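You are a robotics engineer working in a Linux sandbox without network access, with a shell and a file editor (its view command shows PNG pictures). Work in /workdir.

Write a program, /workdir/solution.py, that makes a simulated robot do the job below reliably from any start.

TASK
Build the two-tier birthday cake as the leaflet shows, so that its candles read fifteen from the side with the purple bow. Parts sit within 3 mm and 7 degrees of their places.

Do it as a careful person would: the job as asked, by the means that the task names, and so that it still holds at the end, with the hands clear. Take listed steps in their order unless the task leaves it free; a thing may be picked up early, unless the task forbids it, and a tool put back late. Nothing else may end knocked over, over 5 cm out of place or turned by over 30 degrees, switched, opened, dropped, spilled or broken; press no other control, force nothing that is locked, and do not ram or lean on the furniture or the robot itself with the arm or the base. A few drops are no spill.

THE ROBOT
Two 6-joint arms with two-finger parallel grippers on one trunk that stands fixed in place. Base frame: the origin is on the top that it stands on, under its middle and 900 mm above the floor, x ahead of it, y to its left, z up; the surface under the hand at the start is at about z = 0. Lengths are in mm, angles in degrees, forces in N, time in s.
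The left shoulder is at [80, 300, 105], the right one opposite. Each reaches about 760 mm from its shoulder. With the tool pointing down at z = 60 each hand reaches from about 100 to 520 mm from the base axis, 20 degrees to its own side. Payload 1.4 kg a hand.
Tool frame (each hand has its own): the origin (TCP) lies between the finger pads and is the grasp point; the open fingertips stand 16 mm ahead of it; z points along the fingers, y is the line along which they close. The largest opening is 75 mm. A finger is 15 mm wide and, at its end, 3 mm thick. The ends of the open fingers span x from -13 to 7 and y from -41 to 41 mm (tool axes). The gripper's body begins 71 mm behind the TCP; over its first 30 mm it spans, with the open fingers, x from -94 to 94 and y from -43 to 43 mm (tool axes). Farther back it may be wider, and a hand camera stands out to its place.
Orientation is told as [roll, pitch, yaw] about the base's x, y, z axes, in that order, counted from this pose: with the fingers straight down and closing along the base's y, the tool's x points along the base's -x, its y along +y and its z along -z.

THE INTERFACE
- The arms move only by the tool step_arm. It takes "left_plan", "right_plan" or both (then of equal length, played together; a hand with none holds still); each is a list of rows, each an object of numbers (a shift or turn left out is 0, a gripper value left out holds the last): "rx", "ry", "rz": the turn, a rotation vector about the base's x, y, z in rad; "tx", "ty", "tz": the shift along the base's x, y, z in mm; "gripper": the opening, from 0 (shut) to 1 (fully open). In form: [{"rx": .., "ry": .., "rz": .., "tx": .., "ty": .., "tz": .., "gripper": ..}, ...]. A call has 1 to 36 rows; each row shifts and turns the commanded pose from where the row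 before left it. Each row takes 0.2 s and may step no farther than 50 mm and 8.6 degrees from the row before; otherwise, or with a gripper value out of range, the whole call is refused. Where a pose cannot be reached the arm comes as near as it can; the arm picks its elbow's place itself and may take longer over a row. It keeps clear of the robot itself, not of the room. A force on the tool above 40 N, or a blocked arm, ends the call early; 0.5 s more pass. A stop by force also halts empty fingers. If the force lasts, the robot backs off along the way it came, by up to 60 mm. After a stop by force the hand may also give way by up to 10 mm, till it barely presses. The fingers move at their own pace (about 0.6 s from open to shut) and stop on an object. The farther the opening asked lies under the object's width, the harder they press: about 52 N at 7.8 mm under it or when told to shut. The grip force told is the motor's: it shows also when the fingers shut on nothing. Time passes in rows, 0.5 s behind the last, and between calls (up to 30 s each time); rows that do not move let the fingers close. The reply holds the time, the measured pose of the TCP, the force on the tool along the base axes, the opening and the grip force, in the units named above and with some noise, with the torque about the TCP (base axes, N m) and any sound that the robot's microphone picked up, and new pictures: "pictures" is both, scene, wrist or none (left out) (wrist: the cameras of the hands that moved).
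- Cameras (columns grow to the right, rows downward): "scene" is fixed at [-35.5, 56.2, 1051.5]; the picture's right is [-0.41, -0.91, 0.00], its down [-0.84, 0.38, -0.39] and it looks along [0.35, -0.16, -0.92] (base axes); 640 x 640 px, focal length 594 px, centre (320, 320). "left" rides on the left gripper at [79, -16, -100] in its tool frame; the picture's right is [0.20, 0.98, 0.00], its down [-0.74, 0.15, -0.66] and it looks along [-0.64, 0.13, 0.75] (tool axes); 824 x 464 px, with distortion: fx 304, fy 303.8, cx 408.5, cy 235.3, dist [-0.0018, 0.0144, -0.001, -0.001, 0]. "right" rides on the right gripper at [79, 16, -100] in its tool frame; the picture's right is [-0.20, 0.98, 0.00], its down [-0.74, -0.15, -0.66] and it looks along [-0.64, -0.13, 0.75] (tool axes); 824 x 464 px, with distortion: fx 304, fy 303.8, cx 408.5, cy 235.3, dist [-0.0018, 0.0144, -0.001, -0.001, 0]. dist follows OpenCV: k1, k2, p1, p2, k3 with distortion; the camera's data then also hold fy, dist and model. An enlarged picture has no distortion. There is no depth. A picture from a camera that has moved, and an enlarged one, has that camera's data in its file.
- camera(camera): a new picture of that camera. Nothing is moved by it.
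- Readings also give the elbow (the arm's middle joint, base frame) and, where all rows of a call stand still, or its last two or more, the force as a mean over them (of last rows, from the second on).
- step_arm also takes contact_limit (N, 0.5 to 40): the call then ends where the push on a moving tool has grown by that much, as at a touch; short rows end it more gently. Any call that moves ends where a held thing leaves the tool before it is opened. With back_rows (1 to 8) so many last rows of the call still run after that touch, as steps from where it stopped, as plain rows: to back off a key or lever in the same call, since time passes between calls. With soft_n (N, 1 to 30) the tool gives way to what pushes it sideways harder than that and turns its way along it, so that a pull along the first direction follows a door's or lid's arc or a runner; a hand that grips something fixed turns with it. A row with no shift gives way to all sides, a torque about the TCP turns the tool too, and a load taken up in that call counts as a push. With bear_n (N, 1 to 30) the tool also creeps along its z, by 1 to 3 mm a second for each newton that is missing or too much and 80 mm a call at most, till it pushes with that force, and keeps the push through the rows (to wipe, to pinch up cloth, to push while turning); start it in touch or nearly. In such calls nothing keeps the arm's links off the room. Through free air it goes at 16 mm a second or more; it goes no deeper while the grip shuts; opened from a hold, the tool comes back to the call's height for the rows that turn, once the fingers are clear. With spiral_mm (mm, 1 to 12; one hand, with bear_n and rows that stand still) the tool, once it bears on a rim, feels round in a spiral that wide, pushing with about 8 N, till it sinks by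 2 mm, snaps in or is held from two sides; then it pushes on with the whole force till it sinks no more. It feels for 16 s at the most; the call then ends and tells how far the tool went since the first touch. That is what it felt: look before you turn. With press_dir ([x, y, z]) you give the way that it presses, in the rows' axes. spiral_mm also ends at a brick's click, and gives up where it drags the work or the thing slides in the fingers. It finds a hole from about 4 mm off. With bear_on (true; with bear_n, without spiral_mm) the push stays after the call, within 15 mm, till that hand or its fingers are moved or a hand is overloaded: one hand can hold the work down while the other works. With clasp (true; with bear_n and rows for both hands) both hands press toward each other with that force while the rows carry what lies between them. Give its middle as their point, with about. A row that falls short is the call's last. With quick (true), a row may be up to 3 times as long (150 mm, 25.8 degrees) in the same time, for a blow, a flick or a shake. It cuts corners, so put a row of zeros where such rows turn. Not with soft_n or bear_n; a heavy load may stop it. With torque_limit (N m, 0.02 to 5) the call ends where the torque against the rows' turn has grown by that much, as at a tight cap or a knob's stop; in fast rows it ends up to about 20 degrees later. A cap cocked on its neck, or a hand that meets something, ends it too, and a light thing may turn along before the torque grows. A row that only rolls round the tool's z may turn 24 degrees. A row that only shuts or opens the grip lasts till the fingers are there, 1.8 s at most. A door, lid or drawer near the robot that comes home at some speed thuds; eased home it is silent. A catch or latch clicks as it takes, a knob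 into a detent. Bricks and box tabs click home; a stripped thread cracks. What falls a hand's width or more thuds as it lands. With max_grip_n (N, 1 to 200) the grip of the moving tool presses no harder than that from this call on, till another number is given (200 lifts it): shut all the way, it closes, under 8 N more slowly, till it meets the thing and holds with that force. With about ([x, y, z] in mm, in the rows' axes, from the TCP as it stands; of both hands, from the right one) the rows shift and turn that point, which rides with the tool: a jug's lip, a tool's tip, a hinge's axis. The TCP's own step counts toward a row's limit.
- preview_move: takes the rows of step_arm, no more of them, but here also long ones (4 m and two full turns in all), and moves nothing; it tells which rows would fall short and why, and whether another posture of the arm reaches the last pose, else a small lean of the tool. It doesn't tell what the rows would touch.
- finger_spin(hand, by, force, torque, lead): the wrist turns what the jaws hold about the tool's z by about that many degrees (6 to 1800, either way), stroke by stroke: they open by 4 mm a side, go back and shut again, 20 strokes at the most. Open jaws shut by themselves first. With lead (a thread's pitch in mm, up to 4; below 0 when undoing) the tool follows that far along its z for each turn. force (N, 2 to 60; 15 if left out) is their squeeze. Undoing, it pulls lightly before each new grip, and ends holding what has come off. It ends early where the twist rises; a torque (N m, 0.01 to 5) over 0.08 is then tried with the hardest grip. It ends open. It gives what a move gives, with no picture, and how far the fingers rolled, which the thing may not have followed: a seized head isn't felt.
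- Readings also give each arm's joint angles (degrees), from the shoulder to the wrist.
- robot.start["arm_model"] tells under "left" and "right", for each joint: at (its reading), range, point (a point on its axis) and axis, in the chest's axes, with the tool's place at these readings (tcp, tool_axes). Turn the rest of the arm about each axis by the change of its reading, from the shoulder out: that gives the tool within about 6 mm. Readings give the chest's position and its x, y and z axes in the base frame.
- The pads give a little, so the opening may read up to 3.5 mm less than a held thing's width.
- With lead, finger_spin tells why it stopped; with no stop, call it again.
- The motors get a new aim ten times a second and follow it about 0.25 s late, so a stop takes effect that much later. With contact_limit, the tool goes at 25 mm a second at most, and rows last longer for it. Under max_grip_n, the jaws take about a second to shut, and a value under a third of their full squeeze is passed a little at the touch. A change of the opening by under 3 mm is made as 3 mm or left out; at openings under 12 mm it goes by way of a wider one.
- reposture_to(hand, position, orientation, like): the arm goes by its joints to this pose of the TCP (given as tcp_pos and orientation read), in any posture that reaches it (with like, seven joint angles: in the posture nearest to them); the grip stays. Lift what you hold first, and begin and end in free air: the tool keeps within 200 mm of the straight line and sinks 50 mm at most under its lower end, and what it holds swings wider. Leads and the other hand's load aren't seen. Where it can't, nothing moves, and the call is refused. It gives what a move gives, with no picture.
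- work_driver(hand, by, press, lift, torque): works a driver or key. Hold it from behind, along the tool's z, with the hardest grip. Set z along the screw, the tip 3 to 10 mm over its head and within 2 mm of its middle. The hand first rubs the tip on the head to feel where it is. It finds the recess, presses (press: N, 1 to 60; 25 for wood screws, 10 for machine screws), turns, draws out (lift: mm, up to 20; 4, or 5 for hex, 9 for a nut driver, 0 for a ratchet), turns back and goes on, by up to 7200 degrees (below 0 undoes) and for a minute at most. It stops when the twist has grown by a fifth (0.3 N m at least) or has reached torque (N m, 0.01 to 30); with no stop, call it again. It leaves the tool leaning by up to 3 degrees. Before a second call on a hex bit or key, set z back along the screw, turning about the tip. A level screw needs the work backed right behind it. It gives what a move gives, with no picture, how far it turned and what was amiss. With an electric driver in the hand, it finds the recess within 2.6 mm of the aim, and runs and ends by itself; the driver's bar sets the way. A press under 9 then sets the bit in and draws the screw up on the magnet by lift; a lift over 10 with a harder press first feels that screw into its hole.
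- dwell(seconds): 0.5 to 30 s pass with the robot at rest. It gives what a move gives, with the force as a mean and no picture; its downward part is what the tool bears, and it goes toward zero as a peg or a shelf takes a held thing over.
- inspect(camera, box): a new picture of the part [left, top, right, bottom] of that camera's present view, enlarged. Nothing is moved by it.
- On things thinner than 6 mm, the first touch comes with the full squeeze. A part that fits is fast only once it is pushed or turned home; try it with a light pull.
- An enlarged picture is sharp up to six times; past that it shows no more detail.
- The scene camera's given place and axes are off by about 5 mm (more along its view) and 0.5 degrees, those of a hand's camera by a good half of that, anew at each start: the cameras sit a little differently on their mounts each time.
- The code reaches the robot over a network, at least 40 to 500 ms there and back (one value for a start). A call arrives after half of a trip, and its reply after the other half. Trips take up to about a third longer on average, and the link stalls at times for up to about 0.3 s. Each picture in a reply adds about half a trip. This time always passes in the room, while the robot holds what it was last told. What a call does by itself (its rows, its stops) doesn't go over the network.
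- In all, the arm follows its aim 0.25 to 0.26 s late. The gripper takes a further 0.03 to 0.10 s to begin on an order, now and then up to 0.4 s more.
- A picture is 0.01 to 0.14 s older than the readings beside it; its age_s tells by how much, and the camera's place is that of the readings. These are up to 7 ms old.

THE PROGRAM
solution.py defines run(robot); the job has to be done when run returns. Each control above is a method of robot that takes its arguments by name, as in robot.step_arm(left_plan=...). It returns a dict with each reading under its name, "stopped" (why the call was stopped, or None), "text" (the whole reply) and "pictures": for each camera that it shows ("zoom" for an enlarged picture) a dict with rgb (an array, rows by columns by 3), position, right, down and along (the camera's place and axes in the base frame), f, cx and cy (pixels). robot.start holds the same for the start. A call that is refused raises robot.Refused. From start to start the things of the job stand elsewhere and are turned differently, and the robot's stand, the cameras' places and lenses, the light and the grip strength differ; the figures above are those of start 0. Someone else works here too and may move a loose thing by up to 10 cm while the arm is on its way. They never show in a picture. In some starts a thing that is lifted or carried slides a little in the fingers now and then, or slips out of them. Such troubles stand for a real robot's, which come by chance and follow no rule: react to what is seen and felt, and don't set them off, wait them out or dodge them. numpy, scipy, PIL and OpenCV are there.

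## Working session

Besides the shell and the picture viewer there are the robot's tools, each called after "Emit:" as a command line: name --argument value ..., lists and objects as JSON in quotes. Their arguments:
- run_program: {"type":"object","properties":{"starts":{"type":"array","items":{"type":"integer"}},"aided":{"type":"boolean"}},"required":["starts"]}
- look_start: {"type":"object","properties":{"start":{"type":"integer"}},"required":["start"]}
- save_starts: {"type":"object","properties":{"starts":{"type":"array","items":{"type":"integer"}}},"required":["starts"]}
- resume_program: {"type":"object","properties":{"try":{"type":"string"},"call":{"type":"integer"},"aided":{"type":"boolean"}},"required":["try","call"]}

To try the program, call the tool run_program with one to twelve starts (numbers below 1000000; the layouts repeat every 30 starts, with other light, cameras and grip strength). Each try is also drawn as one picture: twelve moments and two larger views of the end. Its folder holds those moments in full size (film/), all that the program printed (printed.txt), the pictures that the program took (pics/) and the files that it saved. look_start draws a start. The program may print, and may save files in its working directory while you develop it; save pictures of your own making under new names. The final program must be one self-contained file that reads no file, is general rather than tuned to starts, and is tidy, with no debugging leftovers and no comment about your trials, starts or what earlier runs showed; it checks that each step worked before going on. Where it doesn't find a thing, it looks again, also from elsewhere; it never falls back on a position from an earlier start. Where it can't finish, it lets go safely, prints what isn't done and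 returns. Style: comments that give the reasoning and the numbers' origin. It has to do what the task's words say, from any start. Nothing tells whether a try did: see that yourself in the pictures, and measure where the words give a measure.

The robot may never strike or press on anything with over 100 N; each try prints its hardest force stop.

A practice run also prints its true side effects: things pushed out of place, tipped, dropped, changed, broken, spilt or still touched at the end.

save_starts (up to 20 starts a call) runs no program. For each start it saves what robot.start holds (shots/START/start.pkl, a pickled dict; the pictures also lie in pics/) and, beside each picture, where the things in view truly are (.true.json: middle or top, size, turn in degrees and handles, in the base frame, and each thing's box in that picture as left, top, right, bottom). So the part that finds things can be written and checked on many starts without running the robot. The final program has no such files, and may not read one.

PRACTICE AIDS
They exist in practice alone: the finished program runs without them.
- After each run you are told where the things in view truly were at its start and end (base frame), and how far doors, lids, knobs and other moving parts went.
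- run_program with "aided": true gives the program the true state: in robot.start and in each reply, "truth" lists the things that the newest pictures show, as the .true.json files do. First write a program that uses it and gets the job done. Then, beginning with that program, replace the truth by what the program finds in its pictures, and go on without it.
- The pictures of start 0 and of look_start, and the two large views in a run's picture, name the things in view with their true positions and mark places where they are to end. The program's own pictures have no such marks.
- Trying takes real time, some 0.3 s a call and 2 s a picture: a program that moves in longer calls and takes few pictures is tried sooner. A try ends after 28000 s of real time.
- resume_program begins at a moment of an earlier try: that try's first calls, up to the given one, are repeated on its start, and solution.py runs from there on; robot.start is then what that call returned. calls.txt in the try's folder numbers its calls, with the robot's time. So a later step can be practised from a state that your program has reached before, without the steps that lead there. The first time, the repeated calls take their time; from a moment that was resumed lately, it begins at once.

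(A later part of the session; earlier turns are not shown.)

```bash
cd /workdir && cat src/d_find.py
```

```text
# ---------------------------------------------------------------- finding things

ON_TABLE = (8, 8, 0.2, 0.1, 0.1, 4)     # the doubt about a flat thing just found: it cannot tip or float


def spot_big_cake(world, view):
    """The large cake in the camera's frame, up to quarter turns, from the holes in its top."""
    pink = likeness(cv2.GaussianBlur(view.rgb, (0, 0), 0.7) / view.cast, "pink") > 0.5
    contours, tree = cv2.findContours(pink.astype(np.uint8), cv2.RETR_CCOMP, cv2.CHAIN_APPROX_NONE)
    spots = []
    for contour, links in zip(contours, tree[0] if contours else ()):
        if links[3] >= 0 and len(contour) > 12:
            centre, (short, long_), _ = cv2.fitEllipse(contour)
            if short > 0.25 * long_ and abs(cv2.contourArea(contour) / (np.pi * short * long_ / 4) - 1) < 0.1:
                spots.append(centre)
    if len(spots) < 6:
        return None
    camera, rays = world.camera(view), view.rays(spots)
    down = rays @ camera[:3, :3].T
    rays, down = rays[down[:, 2] < -0.1], down[down[:, 2] < -0.1]
    on_top = (camera[:3, 3] + down * ((BIG_TOP - camera[2, 3]) / down[:, 2:])) @ (1, 1j, 0)
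    holes = np.array([(x, y, BIG_TOP) for x, y in PILLAR_HOLES + sum(ROSE_HOLES.values(), [])])
    model, best = holes @ (1, 1j, 0), None
    # Any two spots may be neighbouring pillar holes; the other holes have to bear that out.
    for a, b in itertools.permutations(on_top, 2):
        turn = (b - a) / (model[1] - model[0])
        if 0.75 < abs(turn) < 1.3:
            apart = np.abs((a + (model - model[0]) * turn)[:, None] - on_top)
            cost = np.minimum(apart.min(1), 14).sum()
            if (apart.min(1) < 14).sum() >= 6 and (best is None or cost < best[0]):
                best = cost, apart.min(1) < 14, apart.argmin(1), a - model[0] * turn, np.angle(turn)
    if best is None:
        return None
    _, found, match, centre, yaw = best
    start = to_twist(inv(camera) @ pose((centre.real, centre.imag, 0), rot(2, yaw)))
    _, turn, shift = cv2.solvePnP(holes[found], rays[match[found], :2].copy(), np.eye(3), None,
                                  start[3:].copy(), start[:3].copy(), True)
    T = from_twist(np.r_[shift.ravel(), turn.ravel()])
    seen = apply(T, holes[found])
    return T if np.abs(seen / seen[:, 2:] - rays[match[found]]).max() * view.f[0] < 2 else None


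def quarter_turn_nearest(T, like):
    return T @ pose(R=rot(2, np.round(to_twist(inv(T) @ like)[5] / (np.pi / 2)) * np.pi / 2))


def upright(T):
    return pose((T[0, 3], T[1, 3], 0), rot(2, np.arctan2(T[1, 0] - T[0, 1], T[0, 0] + T[1, 1])))


class Votes:
    """Tells how far the views that see a point agree that it has a colour."""

    def __init__(self, world, views):
        self.views = []
        boards = world.named(*BOARDS.values())
        for view in views:
            camera = world.camera(view)
            # The depth of the known solids, with and without the boards, at every sixth pixel.
            coarse = np.stack(np.meshgrid(*(np.arange(0, n + 5, 6) for n in view.size)), -1)
            rays = unit(view.rays(coarse)) @ camera[:3, :3].T
            depth, other = (np.minimum(solids.first_hit(camera[:3, 3], rays, 2), 5000).reshape(coarse.shape[:2])
                            for solids in (world.blockers(view), world.blockers(view, boards)))
            # The cakes, the leaflet and the arms have the parts' colours too: a vote for a point
            # in front of them counts little.
            worth = np.where(other < np.minimum(depth + 1, 5000), 0.15, 1)
            self.views.append((view, camera.astype(np.float32), np.dstack([depth, worth]).astype(np.float32)))

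    def at(self, colours, points):
        """For each colour the least and the most share at the points.

        Half a view is added that doubts the colour, or grants it: where little is seen, neither
        a part nor free space is believed.
        """
        flat = points.reshape(-1, points.shape[-2], 3).astype(np.float32)
        sums = np.zeros((len(colours), 2) + flat.shape[:2], np.float32)
        for view, camera, known in self.views:
            local = (flat - camera[:3, 3]) @ camera[:3, :3]
            pixels = view.pixels(local)
            shown = view.shows(pixels)
            if not shown.any():
                continue
            distance = np.sqrt(np.einsum("ijk,ijk->ij", local, local))
            depth, worth = cv2.split(cv2.remap(known, pixels / 6, None, cv2.INTER_NEAREST))
            shown &= distance < depth + 6
            weight, worth, rgb = np.minimum(1, 450 / distance[shown]), worth[shown], view.colours(pixels)[shown]
            for (ayes, total), colour in zip(sums, colours):
                like = likeness(rgb, colour)
                ayes[shown] += weight * like * worth
                total[shown] += weight * (1 - like * (1 - worth))
        return [((ayes + np.float32([0, 0.25])[:, None, None]) / (total + 0.5)).reshape((2,) + points.shape[:-1])
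                for ayes, total in sums]

    def contrast(self, colour, T, inside, outside):
        """For poses T, how much more of the colour the inside points have than the outside ones."""
        least, most = self.at([colour], apply(T, np.vstack([inside, outside])))[0]
        return least[..., :len(inside)].mean(-1) - most[..., len(inside):].mean(-1)

    def blobs(self, colours, low, high, cell, size):
        """For each colour the middles of its blobs of about this size in a box, the clearest first."""
        cells = np.stack(np.meshgrid(*(np.arange(a, b + 0.01, cell, dtype=np.float32) for a, b in zip(low, high)),
                                     indexing="ij"), -1)
        found = {}
        for colour, (least, most) in zip(colours, self.at(colours, cells)):
            clear = (ndimage.gaussian_filter(least, size / 5 / cell) - 0.7 * ndimage.gaussian_filter(most, 0.8 * size / cell))
            peaks = (clear == ndimage.maximum_filter(clear, int(1.5 * size / cell))) & (clear > 0.08)
            found[colour] = cells[peaks][np.argsort(-clear[peaks])].astype(float)
        return found


def find_flat(votes, colour, rim, xs, ys):
    """The level pose, facing the robot within 25 degrees, that has the colour just inside a rim."""
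    inward = unit(rim.mean(0) - rim)
    best, steps = np.zeros(3), (xs, ys, np.arange(-24, 25, 8))
    for _ in range(2):
        tries = best + np.stack(np.meshgrid(*steps), -1).reshape(-1, 3)
        T = pose(tries * (1, 1, 0), rot(2, np.pi + tries[:, 2] * DEG))
        merit = votes.contrast(colour, T, rim + 14 * inward, rim - 14 * inward)
        best, steps = tries[merit.argmax()], (np.arange(-15, 16, 3), np.arange(-15, 16, 3), np.arange(-6, 6.1, 1.5))
    return T[merit.argmax()], merit.max()


def recalibrate(world, fits):
    """Learns all anew from earlier fits: the arms' errors are too large for one linear step."""
    for thing in world.things:
        world.reset(thing, upright(thing.T), (30, 30, 0.2, 0.1, 0.1, 8))
    world.forget_arms()
    for view, thing, T in fits:
        world.measure(view, thing, T)


def find_landmarks(world, views):
    """Finds the large cake, the boards and the leaflet and, from their looks, the arms' errors."""
    spotted = [(view, T) for view in views for T in [spot_big_cake(world, view)] if T is not None]
    if not spotted:
        return None
    places = np.array([(world.camera(view) @ T)[:3, 3] for view, T in spotted])
    view, T = spotted[np.linalg.norm(places - np.median(places, axis=0), axis=1).argmin()]
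    cake = world.add(BIG_CAKE, upright(world.camera(view) @ T), ON_TABLE)
    expected = [world.seen_from(view, cake)[0] for view, _ in spotted]
    fits = [(view, cake, quarter_turn_nearest(T, near)) for (view, T), near in zip(spotted, expected)
            if np.linalg.norm(T[:3, 3] - near[:3, 3]) < 120]
    for _ in range(2):
        recalibrate(world, fits)

    votes = Votes(world, views)
    plank = border([(140, -130, 10), (140, 130, 10), (-140, 130, 10), (-140, -130, 10)], 45)
    searches = [(BOARDS[hand], "wood", plank, np.arange(160, 600, 20), SIDE[hand] * np.arange(60, 600, 20))
                for hand in HANDS]
    searches.append((LEAFLET, "white", border(PAGE, 60), np.arange(400, 700, 20), np.arange(-450, 250, 20)))
    for shape, *search in searches:
        T, merit = find_flat(votes, *search)
        if merit > 0.25:
            world.add(shape, T, ON_TABLE)
    for _ in range(2):
        fitted = {(view, thing) for view, thing, _ in fits}
        for view, thing in itertools.product(views, world.things):
            lines = None if (view, thing) in fitted else world.measure(view, thing, need=0.6)
            if lines is not None and lines.share >= 0.6:
                fits.append((view, thing, lines.T))
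        recalibrate(world, fits)
    return cake


# Points on the four corners of the bow's loops, above and below the ribbon that runs all round.
BOW = np.array([(101.5 * np.cos(a * DEG), 101.5 * np.sin(a * DEG), z) for z in (26, 42) for a in (-12, -9, 9, 12)])


def bow_shares(world, views, cake):
    """For each quarter turn of the large cake, how purple the bow's place is and how well it is seen."""
    points = apply(cake.T @ pose(R=rot(2, np.arange(4) * np.pi / 2)), BOW)
    outward, purple, seen = unit((points - cake.T[:3, 3]) * (1, 1, 0)), np.zeros(4), np.zeros(4)
    for view in views:
        camera = world.camera(view)
        pixels = view.pixels(apply(inv(camera), points))
        free = ~world.blockers(view, [cake]).hide(camera[:3, 3], points.reshape(-1, 3), 3).reshape(4, -1)
        weight = view.shows(pixels) * free * np.clip(3 * (unit(camera[:3, 3] - points) * outward).sum(-1) - 0.3, 0, 1)
        purple += (weight * likeness(view.colours(pixels), "purple")).reshape(4, 2, -1).mean(2).min(1)
        seen += weight.mean(1)
    return purple / (seen + 0.05), seen


def find_upright(votes, colour, inside, outside, low, high):
    """The place on the table or a board at which a round, upright thing's colour stands out most."""
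    best, steps = np.zeros(3), [np.arange(a, b + 1, 12) for a, b in zip(low, high)]
    for _ in range(2):
        tries = best + np.stack(np.meshgrid(*steps), -1).reshape(-1, 3)
        merit = votes.contrast(colour, pose(tries), inside, outside)
        best, steps = tries[merit.argmax()], [np.arange(-12, 13, 2)] * 2 + [np.arange(-6, 7, 3) * (high[2] > low[2])]
    return pose(best), merit.max()


def find_bottle(world, views):
    """The open bottle is clear: only its label, 90 to 135 mm up, shows where it stands."""
    T, merit = find_upright(Votes(world, views), "label", np.vstack([circle(22, z, n=8) for z in (100, 120)]),
                            np.vstack([circle(46, z, n=8) for z in (100, 120)]), (400, -100, 0), (760, 640, 0))
    return world.add(BOTTLE, T, ON_TABLE) if merit > 0.17 else None


def find_small_cake(world, views, low, high):
    """Finds the small cake by its pink top, and its turn by the two dark slots in that."""
    votes = Votes(world, views)
    T, merit = find_upright(votes, "pink", circle(47, SMALL_TOP - 3, n=12), circle(64, SMALL_TOP + 1, n=12), low, high)
    if merit < 0.25:
        return None
    slots = np.array([(x, y + k, SMALL_TOP) for x, y in SLOTS.values() for k in (-3, 0, 3)])
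    near = np.stack(np.meshgrid([-3, 0, 3], [-3, 0, 3], [-3, 0, 3]), -1).reshape(-1, 1, 3)
    tries = (shifted(T, near) @ pose(R=rot(2, np.arange(0, 360, 4) * DEG))).reshape(-1, 4, 4)
    beside = np.vstack([slots + (k, 0, 0) for k in (-8, 8)])
    cake = world.add(SMALL_CAKE, tries[votes.contrast("icing", tries, beside, slots).argmax()], (3, 3, 3, 1, 1, 4))
    if line_up(world, views, cake)[0] > 0.5:
        return cake
    world.remove(cake)
    return None


def colour_merit(votes, supports, shape, T):
    """For poses T, how far the shape's colours lie inside it and not round it.

    A hundredth is taken off for each mm, beyond the models' roughness, that it floats or sinks in.
    """
    corners = apply(T, shape.corners[::max(1, len(shape.corners) // 30)])
    gap = corners[..., 2].min(-1)
    unrest = np.maximum(-gap - 3, 0) + np.maximum(np.minimum(gap, supports.gap(corners, 0).min(-1)) - 4, 0)
    return np.mean([votes.contrast(colour, T, *points) for colour, points in shape.samples.items()], axis=0) - 0.01 * unrest


def guesses(world, votes, supports, shape, blob, likely):
    """A few unlike poses near a blob that suit the shape's colours."""
    merit = functools.partial(colour_merit, votes, supports, shape)
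    turns = frame(spread(80), (0.36, 0.48, 0.8))
    if not shape.round:
        turns = np.concatenate([turns[::3] @ rot(2, a) for a in np.arange(0, 360, 45) * DEG])
    heights = next(iter(shape.samples.values()))[0][:, 2]
    anchors, centre = np.arange(0, np.ptp(heights) - 10, 16), (heights.min() + heights.max()) / 2

    def tries_with(turns):
        return np.concatenate([pose(blob, turns) @ pose((0, 0, -z)) for z in anchors + centre - anchors.mean()])

    def improved(T, turn):
        for size in (1, 0.7, 0.4):
            twists = world.rng.standard_normal((80, 6)) * size * np.r_[3, 3, 5, turn, turn, 1.5 * turn]
            near = np.concatenate([T[None], shape.moved(T, twists)])
            T = near[merit(near).argmax()]
        return T

    tries = tries_with(turns)
    merits = merit(tries)
    best, found = merits.max(), []
    while len(found) < 3 and merits.max() > max(0.1, best - 0.2):
        T = tries[merits.argmax()]
        apart = angle_between(tries[:, :3, 2], T[:3, 2])
        merits[np.maximum(apart, angle_between(tries[:, :3, 0], T[:3, 0]) * (not shape.round)) < 50 * DEG] = 0
        found.append(improved(T, 10 * DEG))
    if found:
        # Most parts look much the same upside down.
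        found.append(found[0] @ pose((0, 0, 2 * centre), rot(0, np.pi)))
        tries = tries_with(likely)
        found.append(improved(tries[merit(tries).argmax()], 0))
    return found


def line_up(world, views, thing):
    """Moves a roughly known thing onto its outlines in several views at once; learns nothing yet.

    Gives the share of its outline that is found there, and the fit in each view.
    """
    ranked = []
    for view in views:
        T, _, spread_ = world.seen_from(view, thing)
        lines = world.lines(view, thing, T, spread_)
        if lines is not None:
            ranked.append((lines.count / lines.whole / np.linalg.norm(T[:3, 3]), view, lines))
    ranked = sorted(ranked, key=lambda r: -r[0])[:6]
    if not ranked:
        return 0, []
    doubt = world.P[thing.index, thing.index].copy()
    thing.T = thing.shape.moved(thing.T, search([r[2] for r in ranked], np.zeros(6), doubt, world.rng))
    sets = [world.lines(view, thing, world.seen_from(view, thing)[0], doubt / 9) for _, view, _ in ranked]
    thing.T = thing.shape.moved(thing.T, search([s for s in sets if s is not None], np.zeros(6), doubt / 9, world.rng))
    world.reset(thing, thing.T, (0.7, 1.5))
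    fits = [(view, lines) for _, view, _ in ranked for lines in [world.fit(view, thing)] if lines is not None]
    world.P[thing.index, thing.index] = doubt
    # As with the votes, a doubting half view is added.
    return sum(lines.share for _, lines in fits) / (len(fits) + 0.5), fits


TABLE = (70, -660, 6), (740, 580, 100)      # the box in which loose things can lie within reach
SURE = 0.92          # a score that true finds nearly always reach, and wrong ones nearly never


def is_free(solids, shape, T):
    """Whether a shape's top part lies clear of the solids: its lower end may stick in a hole."""
    return (solids.gap(apply(T, next(iter(shape.samples.values()))[0]), 0) < 0).mean() < 0.35


def find_parts(world, views, wanted, low, high, likely, ghosts=()):
    """Looks for these shapes in a box and adds those that it finds, one for each entry at most.

    likely: the turns that a part most likely has. ghosts: points where a close look found none.
    """
    def tested(shape, T):
        # The colours tell least about where a part lies along its own axis.
        thing = world.add(shape, T, (3, 3, 7, 8, 8, 8))
        share = line_up(world, views, thing)[0]
        world.remove(thing)
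        return share + colour_merit(votes, known, shape, thing.T[None])[0] / 2, shape, thing.T

    def rank(fit):
        """Of two good fits the one with a likely turn comes first."""
        return fit[0] + 0.1 * (np.abs(likely - fit[2][:3, :3]).max((1, 2)).min() < 0.2)

    colours = {shape: next(iter(shape.samples)) for shape in wanted}
    blobs, added = Votes(world, views).blobs(list(set(colours.values())), low, high, 6, 20), []
    for colour in dict.fromkeys(colours.values()):
        shapes = [shape for shape in wanted if colours[shape] == colour]
        votes, known, found, sure = Votes(world, views), Solids.join(world.solids()), [], []
        for blob in blobs[colour][:8 + 3 * len(shapes)]:
            if len(sure) == len(shapes) or Solids.join([known] + sure).gap(blob[None], 0)[0] < 2:
                continue
            here = [tested(shape, T) for shape in dict.fromkeys(shapes) for T in guesses(world, votes, known, shape, blob, likely)]
            # The search is a random one: going on from the best fit often finds a better.
            for _ in range(3):
                here += [tested(shape, T) for score, shape, T in sorted(here, key=rank)[-1:] if score > 0.5]
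            found += here
            sure += [shape.solids.at(T) for score, shape, T in sorted(here, key=rank)[-1:]
                     if score > SURE and is_free(Solids.join([known] + sure), shape, T)]
        for score, shape, T in sorted(found, key=rank, reverse=True):
            doubted = any(np.linalg.norm((T @ shape.middle)[:3, 3] - ghost) < 25 for ghost in ghosts)
            if score > (SURE if doubted else 0.6) and shape in shapes and is_free(Solids.join(world.solids()), shape, T):
                shapes.remove(shape)
                added.append(world.add(shape, T, (2, 5)))
                added[-1].score = score
    return added
```

```bash
cd /workdir && wc -l src/*.py && cat src/f_move.py
```

```text
   181 src/a_geo.py
   238 src/b_shapes.py
   462 src/c_vision.py
   334 src/d_find.py
   180 src/e_plan.py
   231 src/e_take.py
   268 src/f_move.py
   237 src/g_look.py
   125 src/g_put.py
   278 src/h_job.py
  2534 total
# ---------------------------------------------------------------- moving

class Setback(Exception):
    """A step did not work. What follows is to look again and plan anew."""


class Astray(Setback):
    """A thing is not where or how it was thought to be."""

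    def __init__(self, thing, message):
        super().__init__(message)
        self.thing = thing


# Measured by comparing aims with readings: a joint yields by SAG for each N m that its motor does
# not expect, and stays put till its aim is ahead by FRICTION and 18 % of what its load would yield.
SAG = np.array([0.7, 0.7, 0.7, 1.8, 5.7, 5.7]) * DEG
FRICTION = np.array([0.35, 0.25, 0.28, 0.65, 0.6, 0.66]) * DEG
JOINT_SETS = [list(s) for n in (1, 2, 3, 6) for s in itertools.combinations(range(6), n)]


def tool_reading(reply, hand):
    R = Rotation.from_euler("xyz", reply[hand + "_orientation"], degrees=True).as_matrix()
    return pose(reply[hand + "_tcp_pos"], R @ TOOL_DOWN)


def steps_of(poses):
    """The shifts and turns, in the base's axes, that lead from each pose to the next."""
    turns = Rotation.from_matrix(poses[1:, :3, :3] @ poses[:-1, :3, :3].transpose(0, 2, 1)).as_rotvec()
    return np.hstack([np.diff(poses[:, :3, 3], axis=0), turns])


def rows_of(steps):
    return [dict(zip(("tx", "ty", "tz", "rx", "ry", "rz"), map(float, step))) for step in steps]


def rows_needed(steps):
    """In rows of 47 mm and 8.2 degrees: a little under the interface's limits."""
    return np.maximum(np.linalg.norm(steps[:, :3], axis=1) / 47, np.linalg.norm(steps[:, 3:], axis=1) / (8.2 * DEG))


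class Arm:
    """One arm: it turns wanted joint readings into rows, and makes up for the joints' friction."""

    def __init__(self, rig, hand):
        self.rig, self.hand, self.aim = rig, hand, tool_reading(rig.robot.start, hand)
        self.lead, self.travel, self.bias, self.squeeze = np.zeros(6), np.zeros(6), np.zeros(6), 0.0

    @property
    def load(self):
        return sum(MASS[t.shape] for t in self.rig.world.things if t.hand == self.hand)

    @property
    def state(self):
        return self.rig.world.arms[self.hand]

    @property
    def tool(self):
        return self.rig.world.tool(self.hand)

    def send(self, steps, width=None, **options):
        for first in range(0, len(steps), 36):
            rows = rows_of(steps[first:first + 36])
            if width is not None:
                rows[0]["gripper"] = float(np.clip(width / 75, 0, 1))
            reply = self.rig.robot.step_arm(**{self.hand + "_plan": rows}, **options)
            self.rig.read(reply)
            if reply["stopped"] or "out of reach" in reply["text"]:
                self.take_bearings(reply)
                raise Setback(f"the {self.hand} arm stopped: {reply['stopped'] or 'out of reach'}")

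    def take_bearings(self, reply):
        """After a stop the aim is the measured pose. After a shortfall it has to be made so."""
        self.aim, self.lead, self.bias = tool_reading(reply, self.hand), np.zeros(6), np.zeros(6)
        if not reply["stopped"]:
            self.rig.world.shunned[self.hand].append(self.state.q)
            with contextlib.suppress(self.rig.robot.Refused):
                self.rig.read(self.rig.robot.reposture_to(
                    hand=self.hand, position=reply[self.hand + "_tcp_pos"], orientation=reply[self.hand + "_orientation"],
                    like=reply[self.hand + "_joint angles"]))

    def follow(self, path, width=None, rest=1):
        """Goes through readings, a row for each, with each joint's aim ahead by its friction."""
        aims, before = [], self.state.q
        for q in path:
            self.lead = np.clip(self.lead + (q - before) / (0.1 * DEG), -1, 1)
            self.travel = np.clip(self.travel + (q - before) / (0.5 * DEG), -1, 1)
            weight = weight_torques(q, self.load)
            friction = FRICTION + 0.18 * SAG * np.abs(weight) + self.bias
            aim = q + friction * self.lead - SAG * (weight - 0.96 * weight_torques(q, 0))
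            aims.append(np.clip(aim, JOINT_MIN + DEG, JOINT_MAX - DEG))
            before = q
        poses = np.concatenate([self.aim[None], forward(self.hand, np.array(aims))])
        steps = steps_of(poses)
        parts = np.maximum(np.ceil(rows_needed(steps)), 1).astype(int)
        self.aim = poses[-1]
        self.send(np.vstack([np.repeat(steps / parts[:, None], parts, axis=0), np.zeros((rest, 6))]), width)

    def path_along(self, legs, pace=1.0):
        """A route's readings row by row, easing into and out of each leg so that no corner is cut."""
        path = []
        for leg in legs:
            count = max(1.5 * rows_needed(steps_of(forward(self.hand, leg))).max() * (len(leg) - 1),
                        np.abs(leg[-1] - leg[0]).max() / (8 * DEG))
            u = np.linspace(0, 1, int(count / pace) + 3)[1:]
            at = (u - 0.5 * np.sin(2 * np.pi * u) / (2 * np.pi)) * (len(leg) - 1)
            path.append(np.array([np.interp(at, range(len(leg)), joint) for joint in leg.T]).T)
        return np.vstack(path)

    def first_barred(self, path):
        """Asks the robot, which has its own idea of how near an arm may come to the rest of it.

        Gives the first posture that it would not reach, or None.
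        """
        path = path[np.linspace(0, len(path) - 1, min(len(path), 36)).astype(int)]
        rows = rows_of(steps_of(np.concatenate([self.aim[None], forward(self.hand, path)])))
        try:
            short = re.search(r"fall short: row (\d+)", self.rig.robot.preview_move(**{self.hand + "_plan": rows})["text"])
        except self.rig.robot.Refused:
            return None
        return path[int(short[1]) - 1] if short else None

    def readings_for(self, tool):
        """The readings at a nearby pose of the tool, with the play that the way there takes up."""
        world, q = self.rig.world, self.state.q
        for _ in range(2):
            q = world.readings_for(self.hand, tool, self.load,
                                   np.clip(self.travel + (q - self.state.q) / (0.5 * DEG), -1, 1), 1)
        return q

    def slide(self, goal, width=None, step=9.0):
        """Takes the tool straight to a pose, `step` mm a row; the other arm makes way if need be."""
        start = self.tool
        twist = to_twist(inv(start) @ goal)
        count = int(max(np.linalg.norm(twist[:3]), 200 * np.linalg.norm(twist[3:])) / step) + 1
        path = self.readings_for(start @ from_twist(np.linspace(0, 1, count + 1)[1:, None] * twist))
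        if joint_room(path).min() < min(joint_room(self.state.q), 0) - DEG:
            raise Setback(f"the {self.hand} arm would pass a joint's limit")
        if self.first_barred(path) is not None:
            self.rig.make_way(OTHER[self.hand])
        self.follow(path, width)

    def shift_joints(self, change):
        """Moves some joints a little. The others are eased off their friction, so that they stay."""
        wanted, moved = self.state.q + change, change != 0
        self.lead = np.where(moved, np.sign(change), 0.3 * self.lead)
        self.follow([wanted])
        return (wanted - self.state.q) * np.sign(change)

    def effects(self, point):
        """6 x 6: how each joint shifts a point of the tool and turns the tool, in the base's axes."""
        return joint_twists(self.hand, self.rig.world.true_joints(self.hand, self.state), pose(apply(self.tool, point[None])[0]))

    def settle(self, goal, point, weights, within, tries):
        """Corrects the tool's pose till the weighted miss of a point on it is `within` of its goal.

        A joint that is moved lands some 0.2 degrees off, so the fewest that will do are moved.
        """
        for left in range(tries, -1, -1):
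            miss = weights @ steps_of(np.array([self.tool @ pose(point), goal @ pose(point)]))[0]
            if np.linalg.norm(miss) < within or not left:
                return np.linalg.norm(miss)
            J, changes = weights @ self.effects(point), np.zeros((len(JOINT_SETS), 6))
            least, most = np.minimum(JOINT_MIN + 2 * DEG - self.state.q, 0), np.maximum(JOINT_MAX - 2 * DEG - self.state.q, 0)
            for change, joints in zip(changes, JOINT_SETS):
                change[joints] = np.linalg.solve(J[:, joints].T @ J[:, joints] + 100 * np.eye(len(joints)), J[:, joints].T @ miss)
            changes = np.clip(changes, least, most)
            expected = ((changes @ J.T - miss) ** 2).sum(1) + (0.12 * DEG) ** 2 * (changes != 0) @ (J ** 2).sum(0)
            short = self.shift_joints(changes[expected.argmin()])
            self.bias = np.clip(self.bias + 0.5 * short, -0.4 * DEG, 0.5 * DEG)

    def poke(self, goal, tip, lever, within):
        """Takes a held part's tip 6 mm past its goal at a hole's mouth, from 4 mm above.

        Only the shoulder makes that stroke, so that the other joints' friction keeps the aim
        true; its arc is allowed for. lever: how far from the tip a turn's error tells.
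        """
        arc = self.effects(tip)[:3, 1]
        weights = np.diag([1, 1, 0.3, lever, lever, lever])
        weights[:2, 2] = -arc[:2] / arc[2]
        self.settle(shifted(goal, 4 * arc / arc[2]), tip, weights, within, 8)
        above = apply(self.tool, tip[None])[0, 2] - apply(goal, tip[None])[0, 2]
        self.shift_joints(np.eye(6)[1] * -(above + 6) / arc[2])

    def open_to(self, width):
        self.send(np.zeros((2, 6)), width)

    def shut(self, gently):
        """Grips. The small cake needs 4.5 N on its dowel, which is then 10 mm thick, and is dented from 7 N on.

        The limit on the force is passed at the touch, so the fingers come from close by, slowly, and
        are sent no farther than the cake bears. They then hold with two thirds of the last limit.
        """
        if not gently:
            return self.send(np.zeros((6, 6)), 0, max_grip_n=25)
        self.open_to(15.5)
        for width, limit in ((8.5, 5), (None, 9.5)):
            # The cake gives in a jerk, which the robot may take for its leaving the fingers.
            with contextlib.suppress(Setback):
                self.send(np.zeros((2, 6)), width, max_grip_n=limit)
            self.rig.read(self.rig.robot.dwell(seconds=2.5))

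    def holds(self):
        return self.state.width > 0.8 and self.squeeze > 1.5


class Rig:
    """Both arms with their cameras, and the filter that they feed."""

    def __init__(self, robot):
        self.robot, self.arms = robot, {}
        self.world = World({hand: ArmState(inverse(hand, tool_reading(robot.start, hand)), np.zeros(6),
                                           robot.start[hand + "_gripper_width"]) for hand in HANDS})
        self.arms = {hand: Arm(self, hand) for hand in HANDS}
        self.views = [View(hand, robot.start["pictures"][hand], self.world.arms) for hand in HANDS]

    def read(self, reply):
        for hand, arm in self.arms.items():
            arm.squeeze = reply[hand + "_finger_force"]
            self.world.arm_moved(hand, ArmState(inverse(hand, tool_reading(reply, hand)), arm.travel,
                                                reply[hand + "_gripper_width"], arm.load))

    def picture(self, hand):
        # A row that stands still lets the arm come to rest, and gives readings along with the picture.
        reply = self.robot.step_arm(**{hand + "_plan": [{"tx": 0}]}, pictures="wrist")
        self.read(reply)
        self.views = self.views[-35:] + [View(hand, reply["pictures"][hand], self.world.arms)]
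        return self.views[-1]

    def space(self, hand, extra=()):
        other = OTHER[hand]
        return Space(self.world, hand, others=[self.world.arm_solids(other, self.world.arms[other]), *extra])

    def go(self, hand, q, width=None, extra=(), ask=True):
        """Takes an arm to readings q by a clear route. With `ask`, the other arm makes way if need be."""
        arm = self.arms[hand]
        level = any(t.hand == hand and t.shape is SMALL_CAKE for t in self.world.things)
        wide, alone = max(arm.state.width, width or 0), Space(self.world, hand, others=list(extra))
        start = np.clip(arm.state.q, USEFUL_MIN + 2.5 * DEG, JOINT_MAX - 2.5 * DEG)
        for attempt in range(4):
            if ask and (attempt or self.space(hand, extra).gap(q[None], wide)[0] < alone.gap(q[None], wide, MARGIN)[0] - 2):
                self.make_way(OTHER[hand], [*extra, self.world.arm_solids(hand, ArmState(q, 0, wide))], extra)
            space = self.space(hand, extra)
            legs = (level_route(space, wide, *self.world.chain_at(hand, np.array([start, q]), space.load)[0]) if level
                    else route(space, wide, start, q))
            if legs is not None:
                path = arm.path_along(legs, 0.5 if level else 1)
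                if (barred := arm.first_barred(path)) is None:
                    arm.bias = np.zeros(6)
                    return arm.follow(path, width)
                self.world.shunned[hand].append(barred)
            elif attempt or not ask:
                break
        self.world.shunned[hand] += [q] * ask
        raise Setback(f"no clear route for the {hand} arm")

    def make_way(self, hand, clear_of=(), extra=()):
        """Parks an empty hand, farther out if the first place is too near to these solids."""
        state = self.world.arms[hand]
        park = PARKS[hand][Space(self.world, hand, others=list(clear_of)).gap(PARKS[hand], state.width, 50).argmax()]
        if not any(t.hand == hand for t in self.world.things) and np.abs(state.q - park).max() > 5 * DEG:
            self.go(hand, park, extra=extra, ask=False)

    def stand_back(self):
        """Parks both hands. One may be in the other's way, so each has two goes."""
        for hand in HANDS * 2:
            with contextlib.suppress(Setback):
                self.make_way(hand)
```

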